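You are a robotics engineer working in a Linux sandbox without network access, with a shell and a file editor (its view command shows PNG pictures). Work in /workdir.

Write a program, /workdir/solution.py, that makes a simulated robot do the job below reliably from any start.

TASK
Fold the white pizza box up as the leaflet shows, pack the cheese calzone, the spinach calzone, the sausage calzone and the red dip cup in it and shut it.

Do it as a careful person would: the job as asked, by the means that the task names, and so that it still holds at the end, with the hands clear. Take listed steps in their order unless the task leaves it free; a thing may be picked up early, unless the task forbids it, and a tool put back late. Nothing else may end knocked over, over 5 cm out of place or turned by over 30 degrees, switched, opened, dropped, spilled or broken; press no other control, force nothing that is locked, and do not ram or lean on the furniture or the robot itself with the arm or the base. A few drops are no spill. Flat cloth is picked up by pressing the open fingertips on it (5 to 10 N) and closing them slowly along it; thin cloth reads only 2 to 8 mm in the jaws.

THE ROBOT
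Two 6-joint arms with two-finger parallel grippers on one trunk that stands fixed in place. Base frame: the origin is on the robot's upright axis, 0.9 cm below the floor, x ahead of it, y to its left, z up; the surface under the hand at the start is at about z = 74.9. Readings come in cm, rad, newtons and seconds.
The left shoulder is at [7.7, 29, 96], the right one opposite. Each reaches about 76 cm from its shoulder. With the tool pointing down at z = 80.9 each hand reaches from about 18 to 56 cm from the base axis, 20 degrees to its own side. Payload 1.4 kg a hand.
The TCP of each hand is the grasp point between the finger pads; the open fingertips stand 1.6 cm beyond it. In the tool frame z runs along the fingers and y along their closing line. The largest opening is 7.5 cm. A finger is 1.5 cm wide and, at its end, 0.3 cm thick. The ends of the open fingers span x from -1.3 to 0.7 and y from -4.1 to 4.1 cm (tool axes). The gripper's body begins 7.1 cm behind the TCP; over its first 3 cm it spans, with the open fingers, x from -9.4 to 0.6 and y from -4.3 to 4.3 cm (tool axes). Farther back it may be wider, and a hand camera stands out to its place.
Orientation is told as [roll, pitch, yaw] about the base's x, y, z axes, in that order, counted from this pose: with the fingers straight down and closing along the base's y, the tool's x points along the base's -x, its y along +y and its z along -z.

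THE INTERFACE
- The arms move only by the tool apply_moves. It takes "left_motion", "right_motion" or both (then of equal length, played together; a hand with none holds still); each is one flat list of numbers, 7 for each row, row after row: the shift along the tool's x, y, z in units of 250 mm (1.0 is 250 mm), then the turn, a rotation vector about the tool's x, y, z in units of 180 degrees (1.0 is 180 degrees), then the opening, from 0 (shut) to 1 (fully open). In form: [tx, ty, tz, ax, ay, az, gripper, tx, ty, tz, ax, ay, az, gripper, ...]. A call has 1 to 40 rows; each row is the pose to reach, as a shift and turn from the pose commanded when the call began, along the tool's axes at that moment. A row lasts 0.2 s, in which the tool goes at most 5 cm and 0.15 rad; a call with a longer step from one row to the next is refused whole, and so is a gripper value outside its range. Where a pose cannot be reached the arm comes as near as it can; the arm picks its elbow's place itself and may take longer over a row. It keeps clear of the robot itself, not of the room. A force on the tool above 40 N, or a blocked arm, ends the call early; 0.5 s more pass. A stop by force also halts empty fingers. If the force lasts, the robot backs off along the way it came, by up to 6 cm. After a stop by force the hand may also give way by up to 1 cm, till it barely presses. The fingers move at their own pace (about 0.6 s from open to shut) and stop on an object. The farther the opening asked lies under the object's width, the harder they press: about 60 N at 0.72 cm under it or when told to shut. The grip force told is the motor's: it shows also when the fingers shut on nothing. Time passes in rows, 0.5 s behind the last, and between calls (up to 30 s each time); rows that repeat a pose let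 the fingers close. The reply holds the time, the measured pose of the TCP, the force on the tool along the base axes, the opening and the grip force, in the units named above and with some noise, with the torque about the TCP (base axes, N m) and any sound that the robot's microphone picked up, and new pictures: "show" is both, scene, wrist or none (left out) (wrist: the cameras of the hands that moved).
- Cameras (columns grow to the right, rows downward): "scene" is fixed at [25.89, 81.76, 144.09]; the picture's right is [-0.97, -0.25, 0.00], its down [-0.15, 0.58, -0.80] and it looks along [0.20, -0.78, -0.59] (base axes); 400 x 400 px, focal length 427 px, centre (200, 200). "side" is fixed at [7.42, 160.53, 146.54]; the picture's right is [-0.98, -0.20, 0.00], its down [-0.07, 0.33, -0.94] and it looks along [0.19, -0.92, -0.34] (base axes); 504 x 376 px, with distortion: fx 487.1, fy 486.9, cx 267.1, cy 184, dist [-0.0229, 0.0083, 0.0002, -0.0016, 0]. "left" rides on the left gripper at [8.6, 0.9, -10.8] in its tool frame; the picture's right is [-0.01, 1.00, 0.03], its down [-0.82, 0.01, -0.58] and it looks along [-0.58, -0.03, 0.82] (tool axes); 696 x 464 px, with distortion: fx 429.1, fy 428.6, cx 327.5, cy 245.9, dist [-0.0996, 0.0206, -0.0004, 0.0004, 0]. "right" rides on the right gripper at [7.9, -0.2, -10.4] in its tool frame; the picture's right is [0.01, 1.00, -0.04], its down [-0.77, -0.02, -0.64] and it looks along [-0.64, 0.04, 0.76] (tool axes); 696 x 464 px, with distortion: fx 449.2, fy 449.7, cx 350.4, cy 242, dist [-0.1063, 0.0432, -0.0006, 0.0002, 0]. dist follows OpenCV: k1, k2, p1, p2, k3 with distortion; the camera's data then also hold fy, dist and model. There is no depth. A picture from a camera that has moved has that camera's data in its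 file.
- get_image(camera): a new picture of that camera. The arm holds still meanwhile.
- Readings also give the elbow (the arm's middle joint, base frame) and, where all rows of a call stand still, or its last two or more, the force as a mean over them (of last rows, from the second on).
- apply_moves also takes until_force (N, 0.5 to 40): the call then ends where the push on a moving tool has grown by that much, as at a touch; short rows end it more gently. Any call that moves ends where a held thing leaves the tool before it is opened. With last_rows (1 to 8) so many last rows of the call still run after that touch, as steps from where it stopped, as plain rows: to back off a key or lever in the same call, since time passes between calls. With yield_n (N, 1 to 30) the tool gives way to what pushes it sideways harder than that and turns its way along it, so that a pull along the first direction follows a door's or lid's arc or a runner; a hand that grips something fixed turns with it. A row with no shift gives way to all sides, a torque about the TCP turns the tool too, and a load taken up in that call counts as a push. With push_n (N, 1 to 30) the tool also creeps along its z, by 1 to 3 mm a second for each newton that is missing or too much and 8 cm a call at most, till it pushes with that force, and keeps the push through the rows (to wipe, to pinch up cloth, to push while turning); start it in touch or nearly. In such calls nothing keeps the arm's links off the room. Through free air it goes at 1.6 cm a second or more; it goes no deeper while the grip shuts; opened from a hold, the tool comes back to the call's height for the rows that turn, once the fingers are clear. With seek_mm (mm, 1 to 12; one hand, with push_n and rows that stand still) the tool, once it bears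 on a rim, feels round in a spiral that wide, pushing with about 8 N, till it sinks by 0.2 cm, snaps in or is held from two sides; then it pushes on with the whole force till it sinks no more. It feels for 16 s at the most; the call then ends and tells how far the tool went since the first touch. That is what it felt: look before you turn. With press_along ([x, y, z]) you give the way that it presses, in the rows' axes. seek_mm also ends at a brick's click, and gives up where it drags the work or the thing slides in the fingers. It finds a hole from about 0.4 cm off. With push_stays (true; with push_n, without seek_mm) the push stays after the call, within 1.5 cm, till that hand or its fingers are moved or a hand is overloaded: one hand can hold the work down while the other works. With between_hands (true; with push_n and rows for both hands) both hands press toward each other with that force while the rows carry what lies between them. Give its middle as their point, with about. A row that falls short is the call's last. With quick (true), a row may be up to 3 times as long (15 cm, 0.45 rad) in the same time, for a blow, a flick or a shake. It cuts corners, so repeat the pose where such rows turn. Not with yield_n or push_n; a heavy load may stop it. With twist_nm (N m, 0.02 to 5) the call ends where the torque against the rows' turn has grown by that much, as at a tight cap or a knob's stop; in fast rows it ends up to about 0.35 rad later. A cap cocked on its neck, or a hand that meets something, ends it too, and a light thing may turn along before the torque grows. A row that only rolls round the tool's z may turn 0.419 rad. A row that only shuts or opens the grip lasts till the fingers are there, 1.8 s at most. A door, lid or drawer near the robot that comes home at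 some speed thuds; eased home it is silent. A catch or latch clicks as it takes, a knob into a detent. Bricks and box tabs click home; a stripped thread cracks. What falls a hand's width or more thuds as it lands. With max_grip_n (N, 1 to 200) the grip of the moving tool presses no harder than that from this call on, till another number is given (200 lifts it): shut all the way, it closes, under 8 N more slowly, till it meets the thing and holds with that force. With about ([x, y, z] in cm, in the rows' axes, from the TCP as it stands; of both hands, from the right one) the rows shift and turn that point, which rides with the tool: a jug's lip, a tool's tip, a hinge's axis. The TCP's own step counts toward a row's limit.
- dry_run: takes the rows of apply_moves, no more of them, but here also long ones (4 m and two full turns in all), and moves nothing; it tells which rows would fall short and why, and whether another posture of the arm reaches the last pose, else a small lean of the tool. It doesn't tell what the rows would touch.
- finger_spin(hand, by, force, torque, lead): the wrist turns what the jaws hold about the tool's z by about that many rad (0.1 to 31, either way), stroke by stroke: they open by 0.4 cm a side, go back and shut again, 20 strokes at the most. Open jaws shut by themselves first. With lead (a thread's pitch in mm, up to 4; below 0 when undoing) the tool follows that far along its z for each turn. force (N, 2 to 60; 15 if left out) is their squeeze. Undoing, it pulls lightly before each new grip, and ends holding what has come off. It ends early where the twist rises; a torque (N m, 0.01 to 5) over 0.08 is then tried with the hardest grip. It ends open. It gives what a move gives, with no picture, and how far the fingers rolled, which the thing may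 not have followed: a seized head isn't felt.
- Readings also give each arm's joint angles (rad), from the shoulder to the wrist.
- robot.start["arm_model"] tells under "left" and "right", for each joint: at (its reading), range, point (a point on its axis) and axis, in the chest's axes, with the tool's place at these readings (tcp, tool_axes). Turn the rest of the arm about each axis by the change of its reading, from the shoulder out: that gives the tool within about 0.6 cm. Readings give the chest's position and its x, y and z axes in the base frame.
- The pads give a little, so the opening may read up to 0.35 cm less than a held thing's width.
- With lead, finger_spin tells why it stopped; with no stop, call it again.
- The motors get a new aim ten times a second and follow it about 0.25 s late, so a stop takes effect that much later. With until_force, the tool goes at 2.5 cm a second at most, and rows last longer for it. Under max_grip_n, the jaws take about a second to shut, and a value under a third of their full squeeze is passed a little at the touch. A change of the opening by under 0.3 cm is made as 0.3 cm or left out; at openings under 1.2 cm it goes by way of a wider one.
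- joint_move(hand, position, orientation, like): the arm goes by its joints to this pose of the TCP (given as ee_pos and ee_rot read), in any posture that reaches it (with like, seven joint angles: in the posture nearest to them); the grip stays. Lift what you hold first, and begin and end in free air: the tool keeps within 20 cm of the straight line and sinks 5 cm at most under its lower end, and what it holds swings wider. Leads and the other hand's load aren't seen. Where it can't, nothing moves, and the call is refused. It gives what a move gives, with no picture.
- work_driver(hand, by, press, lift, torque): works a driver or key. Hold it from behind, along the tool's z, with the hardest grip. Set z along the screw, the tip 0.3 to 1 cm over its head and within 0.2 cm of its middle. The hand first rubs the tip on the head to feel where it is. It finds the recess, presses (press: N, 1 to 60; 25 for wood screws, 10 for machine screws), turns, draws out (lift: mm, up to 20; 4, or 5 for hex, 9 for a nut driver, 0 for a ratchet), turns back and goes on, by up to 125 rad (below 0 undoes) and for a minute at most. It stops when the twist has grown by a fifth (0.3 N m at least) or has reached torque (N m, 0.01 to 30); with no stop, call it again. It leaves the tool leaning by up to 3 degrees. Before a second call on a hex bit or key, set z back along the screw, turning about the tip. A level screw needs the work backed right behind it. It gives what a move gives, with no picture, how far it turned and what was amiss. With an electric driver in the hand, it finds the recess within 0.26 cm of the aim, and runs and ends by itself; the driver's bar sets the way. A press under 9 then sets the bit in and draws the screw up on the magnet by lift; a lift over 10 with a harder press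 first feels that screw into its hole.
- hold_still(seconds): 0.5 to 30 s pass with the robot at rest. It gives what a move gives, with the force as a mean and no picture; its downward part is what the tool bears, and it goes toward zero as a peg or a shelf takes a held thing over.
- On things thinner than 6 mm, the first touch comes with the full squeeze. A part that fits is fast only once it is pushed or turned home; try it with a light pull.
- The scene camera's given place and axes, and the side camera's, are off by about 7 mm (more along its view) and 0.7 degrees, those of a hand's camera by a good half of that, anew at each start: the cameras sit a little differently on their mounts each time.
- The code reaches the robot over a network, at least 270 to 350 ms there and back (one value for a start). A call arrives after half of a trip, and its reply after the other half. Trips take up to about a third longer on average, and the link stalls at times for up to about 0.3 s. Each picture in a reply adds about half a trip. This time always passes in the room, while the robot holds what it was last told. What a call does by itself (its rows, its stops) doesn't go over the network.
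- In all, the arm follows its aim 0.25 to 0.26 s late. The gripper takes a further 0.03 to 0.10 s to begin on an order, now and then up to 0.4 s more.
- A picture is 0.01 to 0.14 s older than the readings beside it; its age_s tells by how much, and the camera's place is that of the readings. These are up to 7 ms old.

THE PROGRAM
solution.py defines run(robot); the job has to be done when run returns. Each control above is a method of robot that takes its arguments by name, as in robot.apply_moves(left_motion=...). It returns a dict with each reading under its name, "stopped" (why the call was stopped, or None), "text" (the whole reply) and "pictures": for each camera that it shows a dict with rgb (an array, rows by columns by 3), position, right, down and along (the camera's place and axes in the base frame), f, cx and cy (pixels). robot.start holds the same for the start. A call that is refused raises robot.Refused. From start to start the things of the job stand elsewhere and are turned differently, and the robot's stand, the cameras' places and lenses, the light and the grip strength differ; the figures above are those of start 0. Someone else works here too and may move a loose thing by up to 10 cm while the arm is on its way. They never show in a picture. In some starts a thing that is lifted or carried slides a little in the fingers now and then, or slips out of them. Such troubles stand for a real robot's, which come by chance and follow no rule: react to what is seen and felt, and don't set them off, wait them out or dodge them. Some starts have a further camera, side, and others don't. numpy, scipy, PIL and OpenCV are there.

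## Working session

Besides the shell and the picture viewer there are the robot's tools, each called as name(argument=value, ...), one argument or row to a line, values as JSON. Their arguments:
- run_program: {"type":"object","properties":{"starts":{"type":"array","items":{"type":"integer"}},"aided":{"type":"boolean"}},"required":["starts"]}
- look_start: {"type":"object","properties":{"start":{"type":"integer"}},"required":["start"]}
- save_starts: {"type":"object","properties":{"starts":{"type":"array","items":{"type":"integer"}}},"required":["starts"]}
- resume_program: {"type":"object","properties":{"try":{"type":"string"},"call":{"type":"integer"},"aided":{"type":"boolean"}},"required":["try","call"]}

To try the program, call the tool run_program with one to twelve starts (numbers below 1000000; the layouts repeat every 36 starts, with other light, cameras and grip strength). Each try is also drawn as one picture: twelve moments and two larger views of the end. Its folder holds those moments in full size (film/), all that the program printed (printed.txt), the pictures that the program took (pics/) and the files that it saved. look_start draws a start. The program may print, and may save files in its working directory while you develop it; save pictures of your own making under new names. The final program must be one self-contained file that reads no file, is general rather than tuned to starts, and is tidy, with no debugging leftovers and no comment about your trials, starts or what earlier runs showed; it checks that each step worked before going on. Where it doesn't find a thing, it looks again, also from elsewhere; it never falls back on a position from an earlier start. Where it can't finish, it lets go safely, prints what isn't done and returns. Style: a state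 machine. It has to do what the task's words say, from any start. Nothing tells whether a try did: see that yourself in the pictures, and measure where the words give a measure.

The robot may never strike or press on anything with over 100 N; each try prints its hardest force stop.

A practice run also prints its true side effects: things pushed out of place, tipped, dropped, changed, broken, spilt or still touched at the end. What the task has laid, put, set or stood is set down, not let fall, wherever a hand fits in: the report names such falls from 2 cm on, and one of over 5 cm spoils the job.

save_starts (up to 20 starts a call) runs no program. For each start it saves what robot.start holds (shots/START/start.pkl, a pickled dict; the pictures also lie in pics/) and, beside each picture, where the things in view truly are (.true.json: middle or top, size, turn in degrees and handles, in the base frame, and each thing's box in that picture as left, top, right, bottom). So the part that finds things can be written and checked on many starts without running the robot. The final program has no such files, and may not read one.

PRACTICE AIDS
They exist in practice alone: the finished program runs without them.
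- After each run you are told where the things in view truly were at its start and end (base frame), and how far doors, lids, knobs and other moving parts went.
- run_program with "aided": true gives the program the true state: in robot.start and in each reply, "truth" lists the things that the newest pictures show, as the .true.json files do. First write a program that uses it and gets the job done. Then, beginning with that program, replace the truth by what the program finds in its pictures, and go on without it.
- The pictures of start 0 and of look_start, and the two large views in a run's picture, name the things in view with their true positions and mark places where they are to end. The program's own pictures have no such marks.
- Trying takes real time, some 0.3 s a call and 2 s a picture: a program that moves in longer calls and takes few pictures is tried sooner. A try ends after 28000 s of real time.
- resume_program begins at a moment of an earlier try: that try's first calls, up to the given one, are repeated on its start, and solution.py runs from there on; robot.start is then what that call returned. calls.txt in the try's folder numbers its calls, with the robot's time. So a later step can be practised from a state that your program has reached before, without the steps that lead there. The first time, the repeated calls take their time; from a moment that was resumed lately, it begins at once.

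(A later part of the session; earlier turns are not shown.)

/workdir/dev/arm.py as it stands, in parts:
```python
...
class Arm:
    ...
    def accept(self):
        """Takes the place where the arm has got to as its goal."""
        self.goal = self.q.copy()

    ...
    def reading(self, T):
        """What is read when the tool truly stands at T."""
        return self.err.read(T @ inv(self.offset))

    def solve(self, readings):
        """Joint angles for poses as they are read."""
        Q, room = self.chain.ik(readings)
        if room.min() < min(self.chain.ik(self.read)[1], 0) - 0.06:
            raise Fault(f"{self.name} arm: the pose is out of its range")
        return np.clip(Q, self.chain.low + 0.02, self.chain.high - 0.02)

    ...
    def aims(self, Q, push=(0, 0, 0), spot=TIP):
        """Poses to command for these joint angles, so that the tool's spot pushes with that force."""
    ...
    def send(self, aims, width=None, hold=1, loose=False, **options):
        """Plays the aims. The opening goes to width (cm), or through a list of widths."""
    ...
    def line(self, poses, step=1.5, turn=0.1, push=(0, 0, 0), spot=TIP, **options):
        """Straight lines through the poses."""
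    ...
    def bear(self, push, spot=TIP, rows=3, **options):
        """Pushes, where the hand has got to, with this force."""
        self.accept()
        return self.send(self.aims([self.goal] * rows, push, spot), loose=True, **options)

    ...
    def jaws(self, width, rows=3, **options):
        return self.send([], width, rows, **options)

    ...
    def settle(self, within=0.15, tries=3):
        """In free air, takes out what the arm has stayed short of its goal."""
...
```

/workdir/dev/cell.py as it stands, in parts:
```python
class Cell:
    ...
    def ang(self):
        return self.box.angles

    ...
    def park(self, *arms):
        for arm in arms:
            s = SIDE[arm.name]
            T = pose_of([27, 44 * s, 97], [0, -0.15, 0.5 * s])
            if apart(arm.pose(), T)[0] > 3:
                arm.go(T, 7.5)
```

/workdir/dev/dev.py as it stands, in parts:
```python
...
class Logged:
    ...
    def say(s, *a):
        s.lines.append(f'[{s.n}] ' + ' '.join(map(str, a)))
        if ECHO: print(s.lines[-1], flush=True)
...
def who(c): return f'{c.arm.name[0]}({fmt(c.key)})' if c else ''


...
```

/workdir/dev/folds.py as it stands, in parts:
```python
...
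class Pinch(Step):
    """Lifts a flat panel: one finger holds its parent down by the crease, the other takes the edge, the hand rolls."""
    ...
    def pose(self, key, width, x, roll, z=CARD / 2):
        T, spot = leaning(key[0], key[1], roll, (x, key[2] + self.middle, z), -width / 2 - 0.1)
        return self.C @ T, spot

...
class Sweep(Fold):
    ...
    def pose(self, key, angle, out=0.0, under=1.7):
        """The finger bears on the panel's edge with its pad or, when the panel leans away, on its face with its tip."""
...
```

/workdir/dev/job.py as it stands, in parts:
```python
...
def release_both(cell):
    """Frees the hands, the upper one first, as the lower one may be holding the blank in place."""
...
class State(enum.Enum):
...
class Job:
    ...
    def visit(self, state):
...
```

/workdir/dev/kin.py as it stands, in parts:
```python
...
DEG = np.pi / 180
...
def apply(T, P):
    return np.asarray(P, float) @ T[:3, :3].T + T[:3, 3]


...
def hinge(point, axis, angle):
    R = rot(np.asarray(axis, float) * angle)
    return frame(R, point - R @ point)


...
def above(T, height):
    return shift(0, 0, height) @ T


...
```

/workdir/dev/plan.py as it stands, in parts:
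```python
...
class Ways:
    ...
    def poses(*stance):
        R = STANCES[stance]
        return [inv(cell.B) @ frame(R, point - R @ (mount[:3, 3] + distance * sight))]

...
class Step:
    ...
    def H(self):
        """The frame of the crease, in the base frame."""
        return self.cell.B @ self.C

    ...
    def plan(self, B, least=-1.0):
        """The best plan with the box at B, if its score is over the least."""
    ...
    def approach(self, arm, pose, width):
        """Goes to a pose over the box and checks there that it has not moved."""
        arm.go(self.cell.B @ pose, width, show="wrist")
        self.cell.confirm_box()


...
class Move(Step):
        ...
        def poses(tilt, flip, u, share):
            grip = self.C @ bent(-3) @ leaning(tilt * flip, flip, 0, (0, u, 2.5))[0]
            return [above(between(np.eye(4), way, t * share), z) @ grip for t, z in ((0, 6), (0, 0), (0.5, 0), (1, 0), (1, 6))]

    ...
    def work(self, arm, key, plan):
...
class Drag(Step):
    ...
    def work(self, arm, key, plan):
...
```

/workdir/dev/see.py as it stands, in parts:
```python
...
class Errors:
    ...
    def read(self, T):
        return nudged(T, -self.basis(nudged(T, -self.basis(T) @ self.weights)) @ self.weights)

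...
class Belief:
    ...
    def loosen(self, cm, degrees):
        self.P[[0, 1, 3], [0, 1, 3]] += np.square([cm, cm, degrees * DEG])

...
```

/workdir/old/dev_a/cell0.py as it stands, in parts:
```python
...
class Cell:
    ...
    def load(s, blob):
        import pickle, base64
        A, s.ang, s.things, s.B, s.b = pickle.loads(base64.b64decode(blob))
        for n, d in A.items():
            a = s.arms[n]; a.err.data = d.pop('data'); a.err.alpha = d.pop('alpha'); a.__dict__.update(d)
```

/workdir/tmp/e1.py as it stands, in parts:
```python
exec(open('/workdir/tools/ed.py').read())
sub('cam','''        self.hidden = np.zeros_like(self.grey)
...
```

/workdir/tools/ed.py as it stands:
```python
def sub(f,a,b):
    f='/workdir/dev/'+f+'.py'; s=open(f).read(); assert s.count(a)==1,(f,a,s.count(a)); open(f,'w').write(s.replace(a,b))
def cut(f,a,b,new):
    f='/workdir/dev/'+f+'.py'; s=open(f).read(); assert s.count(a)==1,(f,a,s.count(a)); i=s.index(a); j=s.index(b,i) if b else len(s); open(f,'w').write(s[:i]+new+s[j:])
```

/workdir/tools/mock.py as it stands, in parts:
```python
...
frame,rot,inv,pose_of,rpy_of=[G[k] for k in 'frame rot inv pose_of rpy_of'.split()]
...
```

```bash
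cd /workdir && for d in runs/077*; do echo $d; grep -v "SURVEY" $d/notes.txt | cut -c1-170; done
```

```text
runs/077_start20
[21] side- l(0,-1,0,46)
[32]   diag 0 6.11 g14 r-2.3 F  3, 24 a  1 | 6.11 g13 r 1.3 F  5, 20 a  4 | 6.08 g12 r 5.0 F  5, 20 a  9 | 6.06 g10 r 9.2 F  6, 20 a 14 | 6.01 g 8 r15.3 F  4, 21 a 21 |
[46]   f14  4 6.01 g15 r-2.8 F  3, 25 a  4 | 5.93 g10 r14.5 F  4, 21 a 22 |
[60]   f9   5 5.75 g11 r-2.5 F -0, 24 a  6 | 5.67 g 6 r14.7 F  3, 22 a 26 |
[73]   pos  6 6.32 g 5 r-2.8 F  0, 26 a  6 | 5.43 g 8 r14.8 F  4, 20 a 26 |
[85]   fast 7 6.24 g 4 r-2.6 F -1, 24 a  7 | 5.43 g 6 r14.6 F  4, 21 a 26 |
[98]   lat  7 6.24 g 4 r-2.5 F -1, 24 a  7 | 5.56 g15 r13.9 F  8, 22 a 26 |
[111]   P31  8 6.32 g 3 r-3.0 F  3, 29 a  8 | 5.49 g 9 r14.4 F  3, 29 a 27 |
[123]   hold 8 6.03 g 8 r-2.7 F -1, 24 a  8 | 5.93 g 2 r14.2 F  4, 22 a 27 |
[126] side+ l(0,1,0,36)
[136]   diag 0 6.11 g12 r-1.6 F -0, 21 a  0 | 6.08 g12 r 0.3 F  3, 23 a  2 | 6.08 g11 r 4.1 F  2, 23 a  7 | 6.06 g 9 r 9.2 F  1, 23 a 13 | 6.01 g 8 r14.9 F  3, 22 a 19 |
[147] FAULT f14 left arm: stopped in row 6 (left hand): the force on the tool passed its limit at 40 N (the readings are from after the stop); the commanded pose is now t
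[164]   f9   3 6.14 g12 r-1.8 F  1, 22 a  3 | 6.06 g 7 r15.1 F  3, 21 a 19 |
[177]   pos  4 6.29 g 4 r-1.7 F -2, 24 a  4 | 5.33 g 0 r15.5 F -0, 21 a  5 |
[189]   fast 4 6.19 g 5 r-1.7 F -1, 20 a  4 | 5.41 g 8 r15.4 F  2, 21 a 19 |
[201]   lat  4 6.21 g 4 r-1.7 F -2, 22 a  4 | 5.59 g14 r14.5 F  6, 20 a 25 |
[213]   P31  6 6.37 g13 r-1.2 F -1, 28 a  6 | 5.64 g12 r15.8 F  2, 28 a 26 |
[225]   hold 7 6.08 g12 r-1.8 F  0, 22 a  7 | 5.98 g 5 r14.7 F  2, 21 a 26 |
[228] wing- l(0,-1,4,36)
[238]   diag 0 5.38 g23 r-2.6 F  1, 24 a  1 | 5.25 g15 r 0.5 F  5, 20 a  5 | 5.23 g14 r 4.7 F  4, 20 a 10 | 5.20 g12 r 9.6 F  4, 20 a 16 | 5.15 g 9 r15.5 F  3, 22 a 23 |
[251]   f14  5 5.23 g13 r-2.6 F  3, 23 a  8 | 4.99 g 9 r15.7 F  4, 21 a 30 |
[265]   f9   8 5.20 g12 r-2.3 F -2, 25 a  9 | 4.81 g 8 r15.8 F  3, 21 a 31 |
[277]   pos  10 5.54 g13 r-2.5 F  2, 23 a 10 | 4.55 g 8 r15.8 F  4, 20 a 32 |
[290]   fast 10 5.54 g13 r-2.4 F  1, 24 a 11 | 4.47 g 4 r16.0 F  2, 20 a 32 |
[303]   lat  11 5.54 g12 r-2.5 F  2, 23 a 12 | 4.55 g 8 r15.5 F  8, 21 a 33 |
[315]   P31  11 5.51 g15 r-3.3 F  3, 30 a 12 | 4.58 g10 r15.3 F  3, 28 a 34 |
[328]   hold 12 5.25 g12 r-2.2 F  3, 22 a 13 | 5.10 g 3 r15.3 F  2, 22 a 35 |
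runs/077_start26
[16] side+ l(20,-1,0,46)
[27]   diag 0 6.03 g 7 r-1.4 F -1, 27 a -0 | 6.03 g 7 r 0.6 F  4, 27 a  2 | 6.03 g 6 r 4.4 F  3, 26 a  6 | 6.00 g 5 r 9.3 F  4, 26 a 12 | 5.83 g 0 r15.3 F  3, 26 a  0 |
[39]   f14  0 5.92 g10 r-1.2 F -0, 28 a -0 | 2.88 g 0 r14.0 F -1, 26 a  0 |
[50]   f9   0 6.05 g 7 r-1.3 F  0, 26 a  0 | 5.85 g12 r14.6 F  2, 27 a 18 |
[62]   pos  2 6.38 g 6 r-1.3 F -0, 26 a  2 | 5.60 g11 r15.5 F  4, 26 a 20 |
[74] FAULT fast left arm: stopped in row 7 (left hand): the force on the tool passed its limit at 40 N (the readings are from after the stop); the commanded pose is now t
[93]   lat  4 6.35 g 6 r-1.1 F -1, 28 a  4 | 5.60 g13 r15.1 F  9, 27 a 23 |
[106]   P31  5 6.40 g 6 r-0.9 F -2, 33 a  5 | 5.60 g10 r15.7 F  4, 34 a 23 |
[118]   hold 6 6.00 g 5 r-1.5 F -0, 28 a  6 | 5.95 g 3 r14.9 F  3, 27 a 21 |
runs/077_start3
[19] side- r(40,-1,0,46)
[30]   diag 0 6.14 g14 r-2.6 F -1, 26 a  0 | 6.10 g12 r 1.1 F  2, 21 a  4 | 6.09 g11 r 5.1 F  3, 22 a  9 | 6.05 g 9 r 9.2 F  3, 20 a 14 | 5.85 g 0 r15.6 F  0, 20 a  0 |
[41]   f14  0 6.15 g12 r-2.7 F -1, 25 a  0 | 4.57 g 0 r15.9 F -0, 20 a  0 |
[53]   f9   0 6.07 g10 r-2.7 F  0, 26 a  0 | 4.54 g 0 r16.0 F -2, 19 a  0 |
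[64]   pos  0 6.38 g10 r-2.6 F -2, 26 a  0 | 5.36 g 0 r16.9 F  0, 20 a  0 |
[77]   fast 0 6.29 g 6 r-2.6 F -2, 26 a  0 | 5.29 g 0 r16.6 F -0, 19 a  0 |
[88]   lat  0 6.32 g 8 r-2.5 F -2, 26 a -0 | 5.20 g 0 r16.0 F  4, 21 a  0 |
[98]   P31  0 6.49 g15 r-2.9 F -1, 32 a  0 | 5.47 g 9 r16.5 F  1, 27 a 22 |
[112]   hold 4 6.21 g14 r-2.1 F  0, 26 a  5 | 6.09 g 6 r15.9 F  1, 21 a 27 |
[115] side+ r(-20,1,0,46)
[126]   diag 0 6.04 g 7 r-1.6 F  1, 27 a -0 | 6.02 g 7 r-0.1 F  5, 26 a  1 | 6.02 g 7 r 3.8 F  4, 26 a  6 | 5.98 g 6 r 8.4 F  5, 26 a 11 | 5.81 g 0 r14.8 F  3, 26 a  0 |
[137]   f14  0 5.87 g 9 r-1.6 F  1, 29 a  0 | 5.76 g12 r13.8 F  4, 27 a 18 |
[151]   f9   2 5.70 g 6 r-1.9 F  0, 28 a  2 | 5.37 g13 r13.9 F  4, 27 a 19 |
[164]   pos  3 6.19 g 5 r-1.9 F -1, 25 a  3 | 5.53 g12 r13.9 F  3, 25 a 21 |
[177]   fast 4 6.31 g 6 r-1.7 F  0, 27 a  4 | 5.51 g12 r13.6 F  5, 26 a 21 |
[189]   lat  5 6.21 g 5 r-1.8 F  0, 25 a  5 | 5.51 g 5 r12.9 F  9, 26 a 21 |
[201]   P31  5 6.34 g 7 r-1.4 F  0, 32 a  5 | 5.59 g15 r13.7 F  6, 32 a 22 |
[212] FAULT hold right arm: stopped in row 4 (right hand): the force on the tool passed its limit at 40 N (the readings are from after the stop); the commanded pose is no
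[219] wing- r(0,-1,0,46)
[230]   diag 0 5.19 g10 r-2.2 F  1, 24 a  1 | 5.19 g10 r 1.4 F  4, 20 a  5 | 5.17 g 9 r 5.0 F  4, 20 a 10 | 5.13 g 7 r 9.9 F  3, 20 a 15 | 4.95 g 0 r15.8 F  1, 20 a  0 |
[241]   f14  0 5.24 g12 r-2.2 F  2, 23 a  1 | 2.28 g 0 r14.7 F  1, 21 a  0 |
[253]   f9   0 5.25 g12 r-1.9 F -1, 24 a  1 | 2.30 g 0 r15.0 F -1, 18 a  0 |
[263]   pos  0 5.51 g12 r-2.4 F  0, 24 a  1 | 4.32 g 0 r16.0 F  4, 18 a  0 |
[273]   fast 0 5.51 g12 r-2.3 F  0, 25 a  1 | 4.33 g 0 r16.0 F  2, 19 a  1 |
[285]   lat  1 5.53 g12 r-2.1 F  0, 24 a  1 | 4.30 g 0 r15.4 F  6, 20 a  0 |
[297]   P31  0 5.54 g13 r-2.8 F  1, 29 a  1 | 4.44 g 0 r15.8 F  2, 27 a  1 |
[309]   hold -0 5.20 g12 r-2.0 F  1, 23 a  1 | 4.93 g 0 r16.0 F  2, 20 a  4 |
runs/077_start7
[20] side- r(40,-1,-6,46)
[33]   diag 0 6.06 g10 r-2.4 F -5, 27 a  0 | 6.06 g10 r 0.6 F  2, 20 a  3 | 6.03 g 8 r 4.5 F  2, 19 a  8 | 5.86 g 0 r 9.2 F  1, 19 a  0 | 5.86 g 0 r15.2 F  1, 19 a  0 |
[47]   f14  0 5.89 g 9 r-2.5 F -2, 25 a  0 | 3.89 g 0 r15.6 F  0, 19 a  0 |
[59]   f9   0 6.09 g 6 r-2.5 F -3, 27 a -0 | 4.29 g 0 r15.8 F  0, 19 a  0 |
[71]   pos  0 6.35 g 6 r-2.4 F -2, 25 a  0 | 5.25 g 0 r17.0 F  2, 18 a  0 |
[84]   fast 0 6.12 g 0 r-3.0 F -7, 26 a  0 | 5.51 g 0 r14.9 F  1, 19 a  0 |
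[94]   lat  0 6.29 g 4 r-2.4 F -5, 27 a -0 | 5.22 g 0 r15.8 F  7, 19 a  0 |
[104]   P31  0 6.38 g 6 r-3.0 F -5, 33 a  0 | 5.31 g 0 r16.3 F  0, 26 a  0 |
[115]   hold 0 6.09 g11 r-2.4 F -2, 26 a  0 | 5.86 g 0 r16.6 F -0, 21 a  0 |
[118] side+ r(-30,1,3,46)
[128]   diag 0 6.09 g 6 r-1.8 F  0, 26 a -0 | 6.06 g 6 r-0.4 F  5, 28 a  1 | 6.06 g 5 r 3.7 F  5, 28 a  6 | 5.89 g 0 r 9.0 F  4, 27 a  0 | 5.89 g 0 r15.2 F  3, 27 a  0 |
[142]   f14  0 6.09 g10 r-1.6 F -0, 28 a  0 | 6.00 g11 r15.0 F  5, 27 a 20 |
[155]   f9   4 6.09 g 8 r-1.9 F  1, 27 a  3 | 5.94 g10 r14.6 F  5, 27 a 21 |
[167]   pos  4 6.35 g 7 r-1.8 F  1, 28 a  4 | 5.57 g11 r15.6 F  4, 27 a 23 |
[180]   fast 6 6.35 g 6 r-1.8 F -0, 27 a  6 | 5.54 g11 r15.1 F  5, 28 a 24 |
[192] FAULT lat right arm: stopped in row 7 (right hand): the force on the tool passed its limit at 40 N (the readings are from after the stop); the commanded pose is now
[208] FAULT P31 right arm: stopped in row 9 (right hand): the force on the tool passed its limit at 48 N (the readings are from after the stop); the commanded pose is now
[216]   disagrees right -9
[226]   hold 6 6.00 g 6 r-1.9 F  0, 27 a  6 | 5.92 g 3 r14.3 F  4, 27 a 21 |
[229] wing- r(0,-1,-4,46)
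[240]   diag 0 5.25 g11 r-2.1 F -2, 25 a  1 | 5.25 g11 r 1.0 F  4, 20 a  5 | 5.22 g10 r 4.6 F  5, 19 a  9 | 5.02 g 0 r10.0 F  4, 19 a  0 | 4.99 g 0 r16.0 F  3, 19 a  0 |
[252]   f14  0 5.31 g14 r-2.0 F  1, 26 a  1 | 3.57 g 0 r15.3 F  1, 19 a  0 |
[263]   f9   0 5.28 g12 r-2.4 F  3, 24 a  1 | 3.71 g 0 r15.3 F  0, 21 a  0 |
[273]   pos  0 5.74 g20 r-2.5 F -2, 26 a  0 | 4.38 g 0 r15.7 F  3, 17 a  0 |
[286]   fast 0 5.57 g15 r-2.4 F -0, 26 a  0 | 4.41 g 0 r16.0 F  3, 18 a  0 |
[296]   lat  0 5.51 g12 r-2.4 F  1, 24 a  0 | 4.29 g 0 r15.1 F  7, 20 a  0 |
[306]   P31  0 5.80 g26 r-3.2 F  2, 31 a  0 | 4.38 g 0 r16.0 F  1, 25 a  0 |
[317]   hold 0 5.22 g12 r-2.0 F -1, 24 a  1 | 4.93 g 0 r16.0 F  2, 19 a  0 |
```

```bash
cd /workdir && python3 - <<'EOF'
import pickle,glob
for d in sorted(glob.glob('runs/077*')):
    L=pickle.load(open(d+'/log.pkl','rb'))
    for e in L:
        if e['out'].get('stopped') and 'force' in e['out']['stopped']:
            h='left' if 'left_motion' in e['kw'] else 'right'
            print(d,e['n'],e['tag'],len(e['kw'][h+'_motion'])//7,e['out']['stopped'][:90],L[e['n']-1]['out'][h+'_contact_force'],e['out'][h+'_contact_force'],e['out'][h+'_grip_width'])
EOF
cat > dev/x5.py <<'EOF'
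CHEAT = True
def main(J):
    cell = J.cell; J.visit(State.SURVEY)
    for name in ('side-', 'side+', 'wing-', 'wing+'):
        s = J.step = Pinch(cell, name); plan = s.plan(cell.B)
        if plan.score < 0.1 or plan.work.blockers: continue
        arm, key = plan.work.arm, plan.work.key; cell.park(arm.other); R.say(name, who(plan.work))
        def st():
            T = inv(s.H) @ arm.pose(); g = np.sign(T[0, 1]); F = s.H[:3, :3].T @ arm.force
            return f"{arm.width:.2f} g{arm.squeeze:2.0f} F{F[0]:2.0f},{F[2]:2.0f} a{R.tru[name]:2.0f} |"
        for P, G, L in ((21, 20, 0), (21, 26, 0), (21, 33, 0), (21, 26, 6), (21, 42, 0), (21, 33, 7)):
            try:
                s.approach(arm, plan.work.poses[0], 7.5); out = s.H[:3, 0]
                T, spot = s.pose(key, 7.5, -s.inside, -s.LEAN); T = cell.B @ T
                if R.tru[name] > 1.5: break
                arm.line(above(T, 2)); arm.settle(0.2)
                arm.line([above(T, 1), T, above(T, -0.25)], step=0.8)
                arm.bear(-5 * Z, spot * (1, -0.1, 1), 2)
                arm.bear(-P * Z, spot * (1, 0.6, 1))
                arm.send([arm.cmd] * 7, np.linspace(7.5, s.depth + 0.7, 8)[1:], loose=True)
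                notes = [st()]
                spot, start = s.pose(key, arm.width, 0, 0)[1], arm.pose()
                at = lambda roll: hinge(apply(start, spot), -s.H[:3, 1], roll * DEG) @ start
                arm.accept()
                for roll in (4, 9, 14, 20):
                    arm.send(arm.aims([arm.solve(arm.reading(at(roll)))], -P * Z - L * out, spot), loose=True, show='wrist'); notes.append(st())
                    if roll == 4: arm.jaws(0, 3, loose=True, max_grip_n=G, show='wrist'); notes.append(st())
                    if arm.width < s.depth - 0.8: break
                R.say(f'  {G} {L}', *notes)
                arm.jaws(min(arm.width + 0.35, 7.5), loose=True, max_grip_n=200)
                arm.accept()
                arm.line([arm.pose()] * 2 + [above(arm.pose(), 1.2)], loose=True)
                arm.line([above(arm.pose(), 3), cell.B @ plan.work.poses[0]], width=7.5, loose=True)
                cell.box.loosen(0.6, 1.5); cell.ang[name] = max(0, R.tru[name] - 17)
            except Fault as e: R.say('FAULT', G, str(e)[:90]); release_both(cell)
EOF
./mk x5 && timeout 500 python3 tools/mock.py 7 2>&1 | tail -2 | cut -c1-200
```

```text
runs/077_start20 147 main<run<<module><_run_code<_run_module_as_main 8 stopped in row 6 (left hand): the force on the tool passed its limit at 40 N (the readings [3.3, -1.7, 25.2] [-0.4, 1.0, 6.6] 6.37
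runs/077_start26 74 through<main<run<<module><_run_code<_run_module_as_main 8 stopped in row 7 (left hand): the force on the tool passed its limit at 40 N (the readings [-1.5, 2.2, 25.9] [-1.3, 0.4, 6.0] 5.58
runs/077_start3 212 main<run<<module><_run_code<_run_module_as_main 8 stopped in row 4 (right hand): the force on the tool passed its limit at 40 N (the reading [5.4, 0.2, 26.7] [-0.2, -0.2, 6.3] 6.66
runs/077_start7 192 through<main<run<<module><_run_code<_run_module_as_main 11 stopped in row 7 (right hand): the force on the tool passed its limit at 40 N (the reading [-0.9, -3.0, 27.4] [-0.6, -0.8, 6.7] 5.63
runs/077_start7 208 through<main<run<<module><_run_code<_run_module_as_main 11 stopped in row 9 (right hand): the force on the tool passed its limit at 48 N (the reading [-0.8, -2.4, 34.5] [-0.3, 0.2, 0.5] 5.8
[281]   33 7 5.12 g10 F 0, 0 a 0 | 5.12 g10 F 0, 0 a 0 | 0.28 g10 F 0, 0 a 0 |
[284] END SURVEY faults 0 cpu 2
```

```bash
cd /workdir && python3 - <<'EOF'
exec(open('/workdir/tools/ed.py').read())
sub('x5', """                arm.bear(-P * Z, spot * (1, 0.6, 1))
                arm.send([arm.cmd] * 7, np.linspace(7.5, s.depth + 0.7, 8)[1:], loose=True)
                notes = [st()]
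""", """                arm.send([arm.cmd] * 6, np.linspace(7.5, s.depth + 0.85, 7)[1:], loose=True)
                arm.bear(-P * Z, spot * (1, 0.6, 1)); notes = [st()[:8]]
                arm.jaws(0, 5, loose=True, max_grip_n=15); notes.append(st()[:8] + '|')
""")
EOF
./mk x5 && timeout 500 python3 tools/mock.py 7 2>&1 | tail -2 | cut -c1-200
```

```text
[305]   33 7 5.27 g10 0.28 g10| 0.28 g10 F 0, 0 a 0 | 0.28 g10 F 0, 0 a 0 |
[308] END SURVEY faults 0 cpu 2
```

run_program(
  starts=[7,3,5,13],
  aided=true,
)

```text
start 7: the program ran to its end; ended at 639 s after 262 calls; force stops 1, the hardest at 40 N; side effects: none; picture: runs/078_start7/film.png
truly, at the start (base frame, cm): white pizza box middle [44.5, 5.7, 73.8], turned 165.0 degrees; cheese calzone middle [34.0, 35.0, 74.7], turned 25.0 degrees; white pizza box inside top [44.4, 5.5, 74.0], turned 165.0 degrees; spinach calzone middle [49.7, 50.0, 74.7], turned -79.0 degrees; sausage calzone middle [58.2, -32.2, 74.7], turned 52.0 degrees; red dip cup middle [56.1, -42.5, 75.0], turned 37.0 degrees; white pizza box right front ear middle [35.6, 21.9, 73.8], turned to -0.0 degrees (shut 90.0, open 0.0); white pizza box front wall middle [48.0, 18.6, 73.8], turned to -0.0 degrees (shut 90.0, open 0.0); white pizza box wall top middle [48.8, 21.4, 73.8], turned to -0.0 degrees (shut 90.0, open 0.0); white pizza box inner wall middle [49.6, 24.3, 73.8], turned to 0.0 degrees (shut 90.0, open 0.0); white pizza box right side middle [32.1, 9.1, 73.8], turned to 0.0 degrees (shut 90.0, open 0.0); white pizza box lid flap middle [34.2, -31.4, 73.8], turned to 0.0 degrees (shut 90.0, open 0.0); white pizza box left front ear middle [60.3, 15.1, 73.8], turned to -0.0 degrees (shut 90.0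, open 0.0); white pizza box right back ear middle [28.6, -3.7, 73.8], turned to 0.0 degrees (shut 90.0, open 0.0); white pizza box left side middle [56.8, 2.3, 73.8], turned to 0.0 degrees (shut 90.0, open 0.0); white pizza box back wall middle [40.9, -7.1, 73.8], turned to -0.0 degrees (shut 90.0, open 0.0)
truly, at the end (base frame, cm): white pizza box middle [48.4, 3.4, 73.8], turned 160.0 degrees; cheese calzone middle [34.0, 35.0, 74.7], turned 25.0 degrees; white pizza box inside top [48.4, 3.3, 74.0], turned 160.0 degrees; spinach calzone middle [49.7, 50.0, 74.7], turned -79.0 degrees; sausage calzone middle [58.2, -32.2, 74.7], turned 52.0 degrees; red dip cup middle [56.1, -42.5, 75.0], turned 37.0 degrees; white pizza box right lid wing middle [28.1, -17.3, 73.9], turned to 2.5 degrees (shut 90.0, open 0.0); white pizza box right back ear middle [31.8, -4.5, 73.9], turned to 1.0 degrees (shut 90.0, open 0.0); white pizza box lid middle [39.3, -21.1, 73.8], turned to 0.0 degrees (shut 90.0, open 0.0); white pizza box back wall middle [43.8, -9.1, 73.8], turned to -0.0 degrees (shut 90.0, open 0.0); white pizza box lid flap middle [35.0, -32.6, 73.8], turned to 0.1 degrees (shut 90.0, open 0.0); white pizza box left lid wing middle [50.3, -25.5, 74.0], turned to 3.9 degrees (shut 90.0, open 0.0); white pizza box right side middle [36.4, 7.9, 73.8], turned to 0.0 degrees (shut 90.0, open 0.0); white pizza box left back ear middle [55.8, -13.4, 73.8], turned to 0.7 degrees (shut 90.0, open 0.0); white pizza box left side middle [60.4, -1.0, 73.8], turned to 0.1 degrees (shut 90.0, open 0.0); white pizza box right front ear middle [41.0, 20.3, 73.8], turned to 0.3 degrees (shut 90.0, open 0.0)
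truly, parts that move: white pizza box right front ear turns from 90 (shut) to 0 (open) degrees: -0 at the start, -0 to 0.3 on the way, 0.3 at the end; white pizza box front wall turns from 90 (shut) to 0 (open) degrees: -0 at the start, -0 to 0.1 on the way, 0.1 at the end; white pizza box wall top turns from 90 (shut) to 0 (open) degrees: -0 at the start, -0 to -0 on the way, -0 at the end; white pizza box inner wall turns from 90 (shut) to 0 (open) degrees: 0 at the start, 0 to 0 on the way, -0 at the end; white pizza box right side turns from 90 (shut) to 0 (open) degrees: 0 at the start, 0 to 13.8 on the way, 0 at the end; white pizza box lid flap turns from 90 (shut) to 0 (open) degrees: 0 at the start, 0 to 0.1 on the way, 0.1 at the end; white pizza box left front ear turns from 90 (shut) to 0 (open) degrees: -0 at the start, -0 to 0.1 on the way, 0.1 at the end; white pizza box right back ear turns from 90 (shut) to 0 (open) degrees: 0 at the start, 0 to 1.3 on the way, 1 at the end
[262] END SURVEY faults 0 cpu 11

start 3: the program ran to its end; ended at 495 s after 196 calls; force stops 0; side effects: none; picture: runs/078_start3/film.png
truly, at the start (base frame, cm): white pizza box middle [42.3, 1.0, 75.1], turned 167.0 degrees; cheese calzone middle [54.0, -54.3, 76.0], turned 153.0 degrees; white pizza box inside top [42.3, 0.8, 75.3], turned 167.0 degrees; spinach calzone middle [75.6, 29.1, 76.0], turned -4.0 degrees; sausage calzone middle [49.2, 38.9, 76.0], turned -42.0 degrees; red dip cup middle [24.9, -39.3, 76.3], turned 67.0 degrees; white pizza box right front ear middle [32.7, 16.7, 75.1], turned to -0.0 degrees (shut 90.0, open 0.0); white pizza box right back ear middle [26.9, -9.1, 75.1], turned to 0.0 degrees (shut 90.0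, open 0.0); white pizza box right side middle [29.8, 3.8, 75.1], turned to 0.0 degrees (shut 90.0, open 0.0); white pizza box right lid wing middle [25.0, -22.2, 75.1], turned to 0.0 degrees (shut 90.0, open 0.0); white pizza box front wall middle [45.2, 14.0, 75.1], turned to -0.0 degrees (shut 90.0, open 0.0); white pizza box back wall middle [39.4, -12.0, 75.1], turned to -0.0 degrees (shut 90.0, open 0.0); white pizza box wall top middle [45.9, 16.9, 75.1], turned to -0.0 degrees (shut 90.0, open 0.0); white pizza box inner wall middle [46.5, 19.8, 75.1], turned to 0.0 degrees (shut 90.0, open 0.0); white pizza box lid middle [36.6, -24.5, 75.1], turned to 0.0 degrees (shut 90.0, open 0.0); white pizza box left front ear middle [57.7, 11.1, 75.1], turned to -0.0 degrees (shut 90.0, open 0.0)
truly, at the end (base frame, cm): white pizza box middle [47.6, -0.6, 75.1], turned 165.0 degrees; cheese calzone middle [54.0, -54.3, 76.0], turned 153.0 degrees; white pizza box inside top [47.6, -0.8, 75.3], turned 165.0 degrees; spinach calzone middle [75.6, 29.1, 76.0], turned -4.0 degrees; sausage calzone middle [49.2, 38.9, 76.0], turned -42.0 degrees; red dip cup middle [24.9, -39.3, 76.3], turned 67.0 degrees; white pizza box right lid wing middle [29.5, -23.2, 75.3], turned to 5.2 degrees (shut 90.0, open 0.0); white pizza box lid middle [41.0, -25.9, 75.1], turned to 0.0 degrees (shut 90.0, open 0.0); white pizza box lid flap middle [37.8, -37.8, 75.1], turned to 0.1 degrees (shut 90.0, open 0.0); white pizza box right back ear middle [31.9, -10.2, 75.3], turned to 0.0 degrees (shut 90.0, open 0.0); white pizza box back wall middle [44.2, -13.5, 75.1], turned to -0.0 degrees (shut 90.0, open 0.0); white pizza box left lid wing middle [52.3, -29.2, 75.2], turned to 2.3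 degrees (shut 90.0, open 0.0); white pizza box left back ear middle [56.6, -16.7, 75.2], turned to 1.0 degrees (shut 90.0, open 0.0); white pizza box right side middle [35.2, 2.7, 75.3], turned to 3.1 degrees (shut 90.0, open 0.0); white pizza box right front ear middle [38.6, 15.5, 75.3], turned to 0.1 degrees (shut 90.0, open 0.0); white pizza box left side middle [60.0, -3.8, 75.1], turned to 0.0 degrees (shut 90.0, open 0.0)
truly, parts that move: white pizza box right front ear turns from 90 (shut) to 0 (open) degrees: -0 at the start, -0 to 0.1 on the way, 0.1 at the end; white pizza box right back ear turns from 90 (shut) to 0 (open) degrees: 0 at the start, 0 to 0 on the way, 0 at the end; white pizza box right side turns from 90 (shut) to 0 (open) degrees: 0 at the start, 0 to 19.1 on the way, 3.1 at the end; white pizza box right lid wing turns from 90 (shut) to 0 (open) degrees: 0 at the start, 0 to 15.8 on the way, 5.2 at the end; white pizza box front wall turns from 90 (shut) to 0 (open) degrees: -0 at the start, -0 to 0.1 on the way, 0.1 at the end; white pizza box back wall turns from 90 (shut) to 0 (open) degrees: -0 at the start, -0.1 to -0 on the way, -0 at the end; white pizza box wall top turns from 90 (shut) to 0 (open) degrees: -0 at the start, -0 to -0 on the way, -0 at the end; white pizza box inner wall turns from 90 (shut) to 0 (open) degrees: 0 at the start, 0 to 0 on the way, -0 at the end
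[196] END SURVEY faults 0 cpu 11

start 5: the program ran to its end; ended at 282 s after 96 calls; force stops 0; side effects: none; picture: runs/078_start5/film.png
truly, at the start (base frame, cm): white pizza box middle [33.0, 17.0, 75.0], turned -177.0 degrees; cheese calzone middle [51.8, 42.2, 75.9], turned -169.0 degrees; white pizza box inside top [33.0, 16.8, 75.2], turned -177.0 degrees; spinach calzone middle [38.9, -45.2, 75.9], turned 125.0 degrees; sausage calzone middle [24.7, 43.5, 75.9], turned 169.0 degrees; red dip cup middle [41.9, -27.5, 76.2], turned -160.0 degrees; white pizza box right lid wing middle [22.6, -10.1, 75.0], turned to 0.0 degrees (shut 90.0, open 0.0); white pizza box front wall middle [32.3, 30.3, 75.0], turned to -0.0 degrees (shut 90.0, open 0.0); white pizza box lid middle [34.3, -9.1, 75.0], turned to 0.0 degrees (shut 90.0, open 0.0); white pizza box right back ear middle [20.9, 3.1, 75.0], turned to 0.0 degrees (shut 90.0, open 0.0); white pizza box wall top middle [32.2, 33.2, 75.0], turned to -0.0 degrees (shut 90.0, open 0.0); white pizza box back wall middle [33.7, 3.6, 75.0], turned to -0.0 degrees (shut 90.0, open 0.0); white pizza box inner wall middle [32.0, 36.2, 75.0], turned to 0.0 degrees (shut 90.0, open 0.0); white pizza box right side middle [20.2, 16.3, 75.0], turned to 0.0 degrees (shut 90.0, open 0.0); white pizza box left side middle [45.8, 17.6, 75.0], turned to 0.0 degrees (shut 90.0, open 0.0); white pizza box right front ear middle [19.5, 29.5, 75.0], turned to -0.0 degrees (shut 90.0, open 0.0)
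truly, at the end (base frame, cm): white pizza box middle [33.1, 16.7, 75.1], turned -175.0 degrees; cheese calzone middle [51.8, 42.2, 75.9], turned -169.0 degrees; white pizza box inside top [33.2, 16.5, 75.2], turned -175.0 degrees; spinach calzone middle [38.9, -45.2, 75.9], turned 125.0 degrees; sausage calzone middle [24.7, 43.5, 75.9], turned 169.0 degrees; red dip cup middle [41.9, -27.5, 76.2], turned -160.0 degrees; white pizza box left lid wing middle [47.1, -8.7, 75.1], turned to 2.5 degrees (shut 90.0, open 0.0); white pizza box lid middle [35.3, -9.3, 75.0], turned to 0.0 degrees (shut 90.0, open 0.0); white pizza box left back ear middle [47.0, 4.6, 75.2], turned to 0.1 degrees (shut 90.0, open 0.0); white pizza box lid flap middle [36.3, -21.6, 75.1], turned to 0.1 degrees (shut 90.0, open 0.0); white pizza box back wall middle [34.2, 3.4, 75.1], turned to -0.0 degrees (shut 90.0, open 0.0); white pizza box inner wall middle [31.5, 35.9, 75.1], turned to -0.0 degrees (shut 90.0, open 0.0); white pizza box right lid wing middle [23.6, -10.7, 75.1], turned to 0.0 degrees (shut 90.0, open 0.0); white pizza box front wall middle [32.0, 30.0, 75.1], turned to 0.0 degrees (shut 90.0, open 0.0); white pizza box left side middle [45.9, 17.8, 75.2], turned to 3.3 degrees (shut 90.0, open 0.0); white pizza box right back ear middle [21.5, 2.4, 75.1], turned to 0.1 degrees (shut 90.0, open 0.0)
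truly, parts that move: white pizza box right lid wing turns from 90 (shut) to 0 (open) degrees: 0 at the start, 0 to 0 on the way, 0 at the end; white pizza box front wall turns from 90 (shut) to 0 (open) degrees: -0 at the start, -0 to 0.2 on the way, 0 at the end; white pizza box lid turns from 90 (shut) to 0 (open) degrees: 0 at the start, 0 to 0 on the way, 0 at the end; white pizza box right back ear turns from 90 (shut) to 0 (open) degrees: 0 at the start, 0 to 0.1 on the way, 0.1 at the end; white pizza box wall top turns from 90 (shut) to 0 (open) degrees: -0 at the start, -0 to -0 on the way, -0 at the end; white pizza box back wall turns from 90 (shut) to 0 (open) degrees: -0 at the start, -0 to 0.1 on the way, -0 at the end; white pizza box inner wall turns from 90 (shut) to 0 (open) degrees: 0 at the start, 0 to 0 on the way, -0 at the end; white pizza box right side turns from 90 (shut) to 0 (open) degrees: 0 at the start, 0 to 0 on the way, 0 at the end
[96] END SURVEY faults 0 cpu 13

start 13: the program ran to its end; ended at 242 s after 85 calls; force stops 0; side effects: none; picture: runs/078_start13/film.png
truly, at the start (base frame, cm): white pizza box middle [45.4, 5.5, 74.2], turned -177.0 degrees; cheese calzone middle [24.8, 33.7, 75.1], turned -105.0 degrees; white pizza box inside top [45.4, 5.4, 74.4], turned -177.0 degrees; spinach calzone middle [63.7, -50.8, 75.1], turned 0.0 degrees; sausage calzone middle [57.8, 42.8, 75.1], turned 89.0 degrees; red dip cup middle [51.8, -41.0, 75.4], turned -89.0 degrees; white pizza box right side middle [32.6, 4.8, 74.2], turned to 0.0 degrees (shut 90.0, open 0.0); white pizza box right front ear middle [31.8, 18.0, 74.2], turned to -0.0 degrees (shut 90.0, open 0.0); white pizza box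 front wall middle [44.6, 18.8, 74.2], turned to -0.0 degrees (shut 90.0, open 0.0); white pizza box wall top middle [44.4, 21.8, 74.2], turned to -0.0 degrees (shut 90.0, open 0.0); white pizza box inner wall middle [44.2, 24.8, 74.2], turned to 0.0 degrees (shut 90.0, open 0.0); white pizza box right back ear middle [33.4, -8.4, 74.2], turned to 0.0 degrees (shut 90.0, open 0.0); white pizza box back wall middle [46.2, -7.8, 74.2], turned to -0.0 degrees (shut 90.0, open 0.0); white pizza box lid flap middle [47.7, -32.9, 74.2], turned to 0.0 degrees (shut 90.0, open 0.0); white pizza box left side middle [58.2, 6.3, 74.2], turned to 0.0 degrees (shut 90.0, open 0.0); white pizza box left front ear middle [57.4, 19.5, 74.2], turned to -0.0 degrees (shut 90.0, open 0.0)
truly, at the end (base frame, cm): white pizza box middle [44.3, 5.1, 74.2], turned -177.0 degrees; cheese calzone middle [24.8, 33.7, 75.1], turned -105.0 degrees; white pizza box inside top [44.3, 4.9, 74.4], turned -177.0 degrees; spinach calzone middle [63.7, -50.8, 75.1], turned 0.0 degrees; sausage calzone middle [57.8, 42.8, 75.1], turned 89.0 degrees; red dip cup middle [51.8, -41.0, 75.4], turned -89.0 degrees; white pizza box right lid wing middle [34.2, -22.1, 74.4], turned to 4.1 degrees (shut 90.0, open 0.0); white pizza box right back ear middle [32.4, -8.9, 74.4], turned to 0.0 degrees (shut 90.0, open 0.0); white pizza box lid middle [45.9, -21.0, 74.2], turned to 0.0 degrees (shut 90.0, open 0.0); white pizza box back wall middle [45.1, -8.2, 74.2], turned to -0.0 degrees (shut 90.0, open 0.0); white pizza box lid flap middle [46.7, -33.3, 74.2], turned to 0.1 degrees (shut 90.0, open 0.0); white pizza box left lid wing middle [57.7, -20.6, 74.4], turned to 5.3 degrees (shut 90.0, open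 0.0); white pizza box right side middle [31.5, 4.3, 74.3], turned to 3.0 degrees (shut 90.0, open 0.0); white pizza box left back ear middle [57.9, -7.3, 74.3], turned to -0.0 degrees (shut 90.0, open 0.0); white pizza box inner wall middle [43.2, 24.3, 74.2], turned to 0.0 degrees (shut 90.0, open 0.0); white pizza box right front ear middle [30.8, 17.6, 74.3], turned to 0.0 degrees (shut 90.0, open 0.0)
truly, parts that move: white pizza box right side turns from 90 (shut) to 0 (open) degrees: 0 at the start, 0 to 14.8 on the way, 3 at the end; white pizza box right front ear turns from 90 (shut) to 0 (open) degrees: -0 at the start, -0 to -0 on the way, 0 at the end; white pizza box front wall turns from 90 (shut) to 0 (open) degrees: -0 at the start, -0 to -0 on the way, 0 at the end; white pizza box wall top turns from 90 (shut) to 0 (open) degrees: -0 at the start, -0 to -0 on the way, -0 at the end; white pizza box inner wall turns from 90 (shut) to 0 (open) degrees: 0 at the start, 0 to 0 on the way, 0 at the end; white pizza box right back ear turns from 90 (shut) to 0 (open) degrees: 0 at the start, 0 to 0 on the way, 0 at the end; white pizza box back wall turns from 90 (shut) to 0 (open) degrees: -0 at the start, -0 to -0 on the way, -0 at the end; white pizza box lid flap turns from 90 (shut) to 0 (open) degrees: 0 at the start, 0 to 0.1 on the way, 0.1 at the end
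[85] END SURVEY faults 0 cpu 8
```

```bash
cd /workdir && for d in runs/078*; do echo $d; grep -v "SURVEY" $d/notes.txt | cut -d' ' -f2- | cut -c1-170; done
```

```text
runs/078_start13
side- l(-10,-1,6,46)
  20 0 6.15 g 0 5.12 g14| 5.12 g13 F 5,18 a 3 | 5.10 g16 F 1,19 a 3 | 4.90 g16 F 5,18 a 7 | 4.90 g16 F 4,20 a12 | 4.90 g17 F 2,20 a18 |
side+ l(30,-1,0,46)
  20 0 6.33 g 0 5.88 g12| 5.85 g12 F 4,24 a 4 | 5.80 g16 F 4,24 a 4 | 5.58 g14 F 2,24 a10 | 5.10 g14 F 2,22 a15 | 3.67 g 0 F-1,20 a 2 |
wing- r(0,1,0,46)
  20 0 5.33 g 4 5.28 g15| 5.28 g14 F 6,19 a 4 | 5.28 g18 F 4,20 a 4 | 5.25 g16 F 5,19 a10 | 5.20 g17 F 2,21 a16 | 4.12 g 0 F-0,21 a 5 |
wing+ r(-10,-1,-4,36)
  20 0 5.30 g 4 5.15 g 9| 5.12 g16 F 3,25 a 4 | 5.00 g16 F 3,24 a 5 | 4.75 g13 F 2,22 a10 | 4.30 g15 F 2,21 a15 | 4.05 g17 F 2,21 a21 |
runs/078_start3
side- r(40,-1,0,46)
  20 0 6.09 g 1 5.83 g10| 5.81 g10 F 2,19 a 5 | 5.05 g 8 F 2,18 a 7 | 4.79 g16 F 3,19 a10 | 2.57 g 0 F-1,18 a-0 |
  26 0 6.10 g 0 5.70 g 9| 5.70 g 9 F 3,20 a 5 | 3.25 g 1 F-1,20 a-0 |
  33 0 6.14 g 0 5.92 g12| 5.90 g11 F 4,18 a 5 | 2.96 g 1 F-3,21 a 1 |
  26 6 6.21 g 3 5.83 g11| 5.81 g10 F 7,19 a 5 | 4.62 g16 F 5,19 a 6 | 2.35 g 0 F 4,19 a-0 |
  42 0 6.14 g 0 6.02 g11| 6.02 g10 F 3,18 a 5 | 2.58 g 1 F 2,19 a 1 |
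  33 7 6.17 g 2 6.04 g 9| 5.97 g14 F 6,20 a 4 | 1.45 g 5 F 2,21 a-0 |
side+ r(-30,1,0,46)
  20 0 6.15 g 0 5.70 g10| 5.70 g10 F 4,25 a 2 | 5.68 g17 F 4,25 a 2 | 5.56 g14 F 4,25 a 8 | 5.34 g14 F 6,25 a13 | 5.07 g15 F 4,26 a19 |
wing- r(0,-1,0,46)
  20 0 5.36 g 3 5.32 g15| 5.30 g14 F 5,18 a 6 | 5.29 g16 F 4,18 a 6 | 5.25 g16 F 4,18 a12 | 3.66 g 0 F 2,17 a 0 | 1.38 g 0 F-0,18 a 0 |
  26 0 5.34 g 4 5.30 g14| 5.29 g14 F 5,18 a 6 | 4.20 g12 F 3,16 a 6 | 0.85 g 0 F 1,18 a 0 |
  33 0 5.27 g 1 5.22 g14| 5.20 g13 F 5,17 a 5 | 3.30 g15 F 2,13 a 4 |
  26 6 5.34 g 4 5.30 g14| 5.29 g14 F 8,18 a 5 | 4.06 g15 F 6,17 a 6 | 4.06 g22 F 9,18 a10 | 4.05 g27 F 8,19 a15 | 1.46 g 0 F 3,19 a 0 |
wing+ r(0,1,0,36)
  20 0 5.36 g 4 5.32 g15| 5.30 g14 F 4,22 a 4 | 5.30 g16 F 4,24 a 4 | 5.27 g16 F 4,22 a10 | 5.24 g16 F 2,22 a16 | 3.89 g 0 F 1,20 a 5 |
runs/078_start5
side- l(0,1,0,46)
  20 0 6.19 g 0 5.88 g12| 5.88 g11 F 5,18 a 5 | 5.88 g16 F 3,17 a 5 | 5.85 g16 F 5,18 a10 | 5.13 g 0 F 3,17 a 0 | 1.87 g 0 F-0,17 a 0 |
  26 0 6.05 g 0 5.81 g15| 5.81 g13 F 4,18 a 4 | 3.37 g 1 F 0,18 a-0 |
  33 0 6.19 g 0 5.75 g14| 5.75 g13 F 4,20 a 4 | 3.16 g 1 F 0,18 a-0 |
  26 6 6.19 g 0 5.92 g14| 5.92 g13 F 8,19 a 4 | 4.96 g25 F 6,18 a 4 | 4.96 g25 F 7,19 a 8 | 4.96 g24 F 8,18 a13 | 4.96 g25 F 7,18 a19 |
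wing- r(0,-1,0,46)
  20 0 5.34 g 4 5.30 g14| 5.30 g14 F 5,18 a 5 | 5.30 g16 F 4,18 a 5 | 5.27 g16 F 5,19 a11 | 5.17 g15 F 4,20 a16 | 4.15 g 0 F 1,20 a 2 |
runs/078_start7
side- r(40,-1,-6,46)
  20 0 6.18 g 0 5.54 g11| 5.54 g 9 F 2,18 a 5 | 0.61 g 3 F-1,18 a-0 |
  26 0 6.12 g 0 5.05 g13| 5.02 g11 F 3,18 a 5 | 2.29 g 1 F-1,18 a-0 |
  33 0 6.12 g 0 5.16 g 9| 5.05 g10 F 2,18 a 4 | 0.00 g 6 F-4,17 a-0 |
  26 6 6.15 g 0 5.28 g 9| 5.02 g12 F 7,18 a 4 | 2.32 g 0 F 1,19 a-0 |
  42 0 6.12 g 0 4.81 g10| 4.81 g10 F 2,19 a 3 | 1.07 g 4 F 0,20 a-0 |
  33 7 6.06 g 0 5.34 g10| 5.25 g12 F 6,19 a 4 | 2.44 g 3 F 3,20 a-0 |
side+ r(-30,1,3,46)
  20 0 6.18 g 0 5.92 g10| 5.92 g10 F 4,26 a 3 | 5.57 g16 F 4,28 a 4 | 5.08 g19 F 4,26 a 9 | 5.02 g16 F 4,26 a14 | 1.91 g 0 F 2,23 a 0 |
  26 0 6.09 g 0 5.83 g10| 5.80 g15 F 4,28 a 3 | 4.84 g16 F 3,27 a 5 | 4.44 g22 F 5,26 a 9 |
FAULT 26 right arm: stopped in row 1 (right hand): the force on the tool passed its limit at 40 N (
  33 0 6.12 g 0 5.68 g10| 5.68 g 9 F 5,26 a 2 | 0.35 g 1 F-0,23 a-0 |
  26 6 6.15 g 0 5.51 g 9| 5.48 g 9 F10,24 a 2 | 4.93 g18 F 8,25 a 3 | 4.49 g23 F10,26 a 8 |
  42 0 6.32 g 0 5.83 g10| 5.83 g10 F 4,26 a 3 | 2.12 g 0 F 0,25 a-0 |
  33 7 6.15 g 0 5.89 g 9| 5.86 g14 F10,26 a 3 | 4.23 g20 F 9,25 a 4 |
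wing- r(0,-1,0,46)
  20 0 5.39 g 5 5.37 g14| 5.37 g14 F 4,19 a 5 | 4.23 g 8 F 3,17 a 5 | 4.00 g20 F 4,18 a10 | 0.00 g 1 F-1,16 a 0 |
  26 0 5.34 g 2 5.28 g14| 5.28 g13 F 5,17 a 4 | 3.97 g 7 F 2,13 a 4 | 0.00 g35 F 2,16 a 0 |
  33 0 5.39 g 4 5.37 g14| 5.34 g13 F 6,18 a 6 | 4.15 g29 F 2,18 a 5 | 4.15 g29 F 4,18 a 9 | 4.15 g29 F 4,18 a14 | 4.15 g29 F 4,17 a20 |
wing+ r(0,1,-4,36)
  20 0 5.31 g 3 5.28 g14| 5.28 g13 F 2,21 a 4 | 5.25 g20 F 3,21 a 5 | 5.22 g18 F 3,22 a11 | 5.19 g18 F 4,22 a13 | 2.99 g 0 F-2,20 a 2 |
```

```bash
cd /workdir && cat > tmp/z1.py <<'EOF'
import pickle,cv2,numpy as np,sys
rows=[]
for d,a,b in (('077_start3',219,230),('077_start7',229,240),('077_start7',20,33)):
    L=pickle.load(open('runs/'+d+'/log.pkl','rb')); ims=[]
    for e in L[a+2:b+1]:
        for c,p in e['out']['pictures'].items():
            im=cv2.imdecode(p['png'],1)[185:290,230:490]; ims.append(cv2.resize(im,None,fx=2,fy=2,interpolation=cv2.INTER_CUBIC))
    ims=ims[-5:]; rows.append(np.vstack(ims))
cv2.imwrite('tmp/z1.png',np.hstack(rows))
EOF
python3 tmp/z1.py
```

```text
(no output)
```

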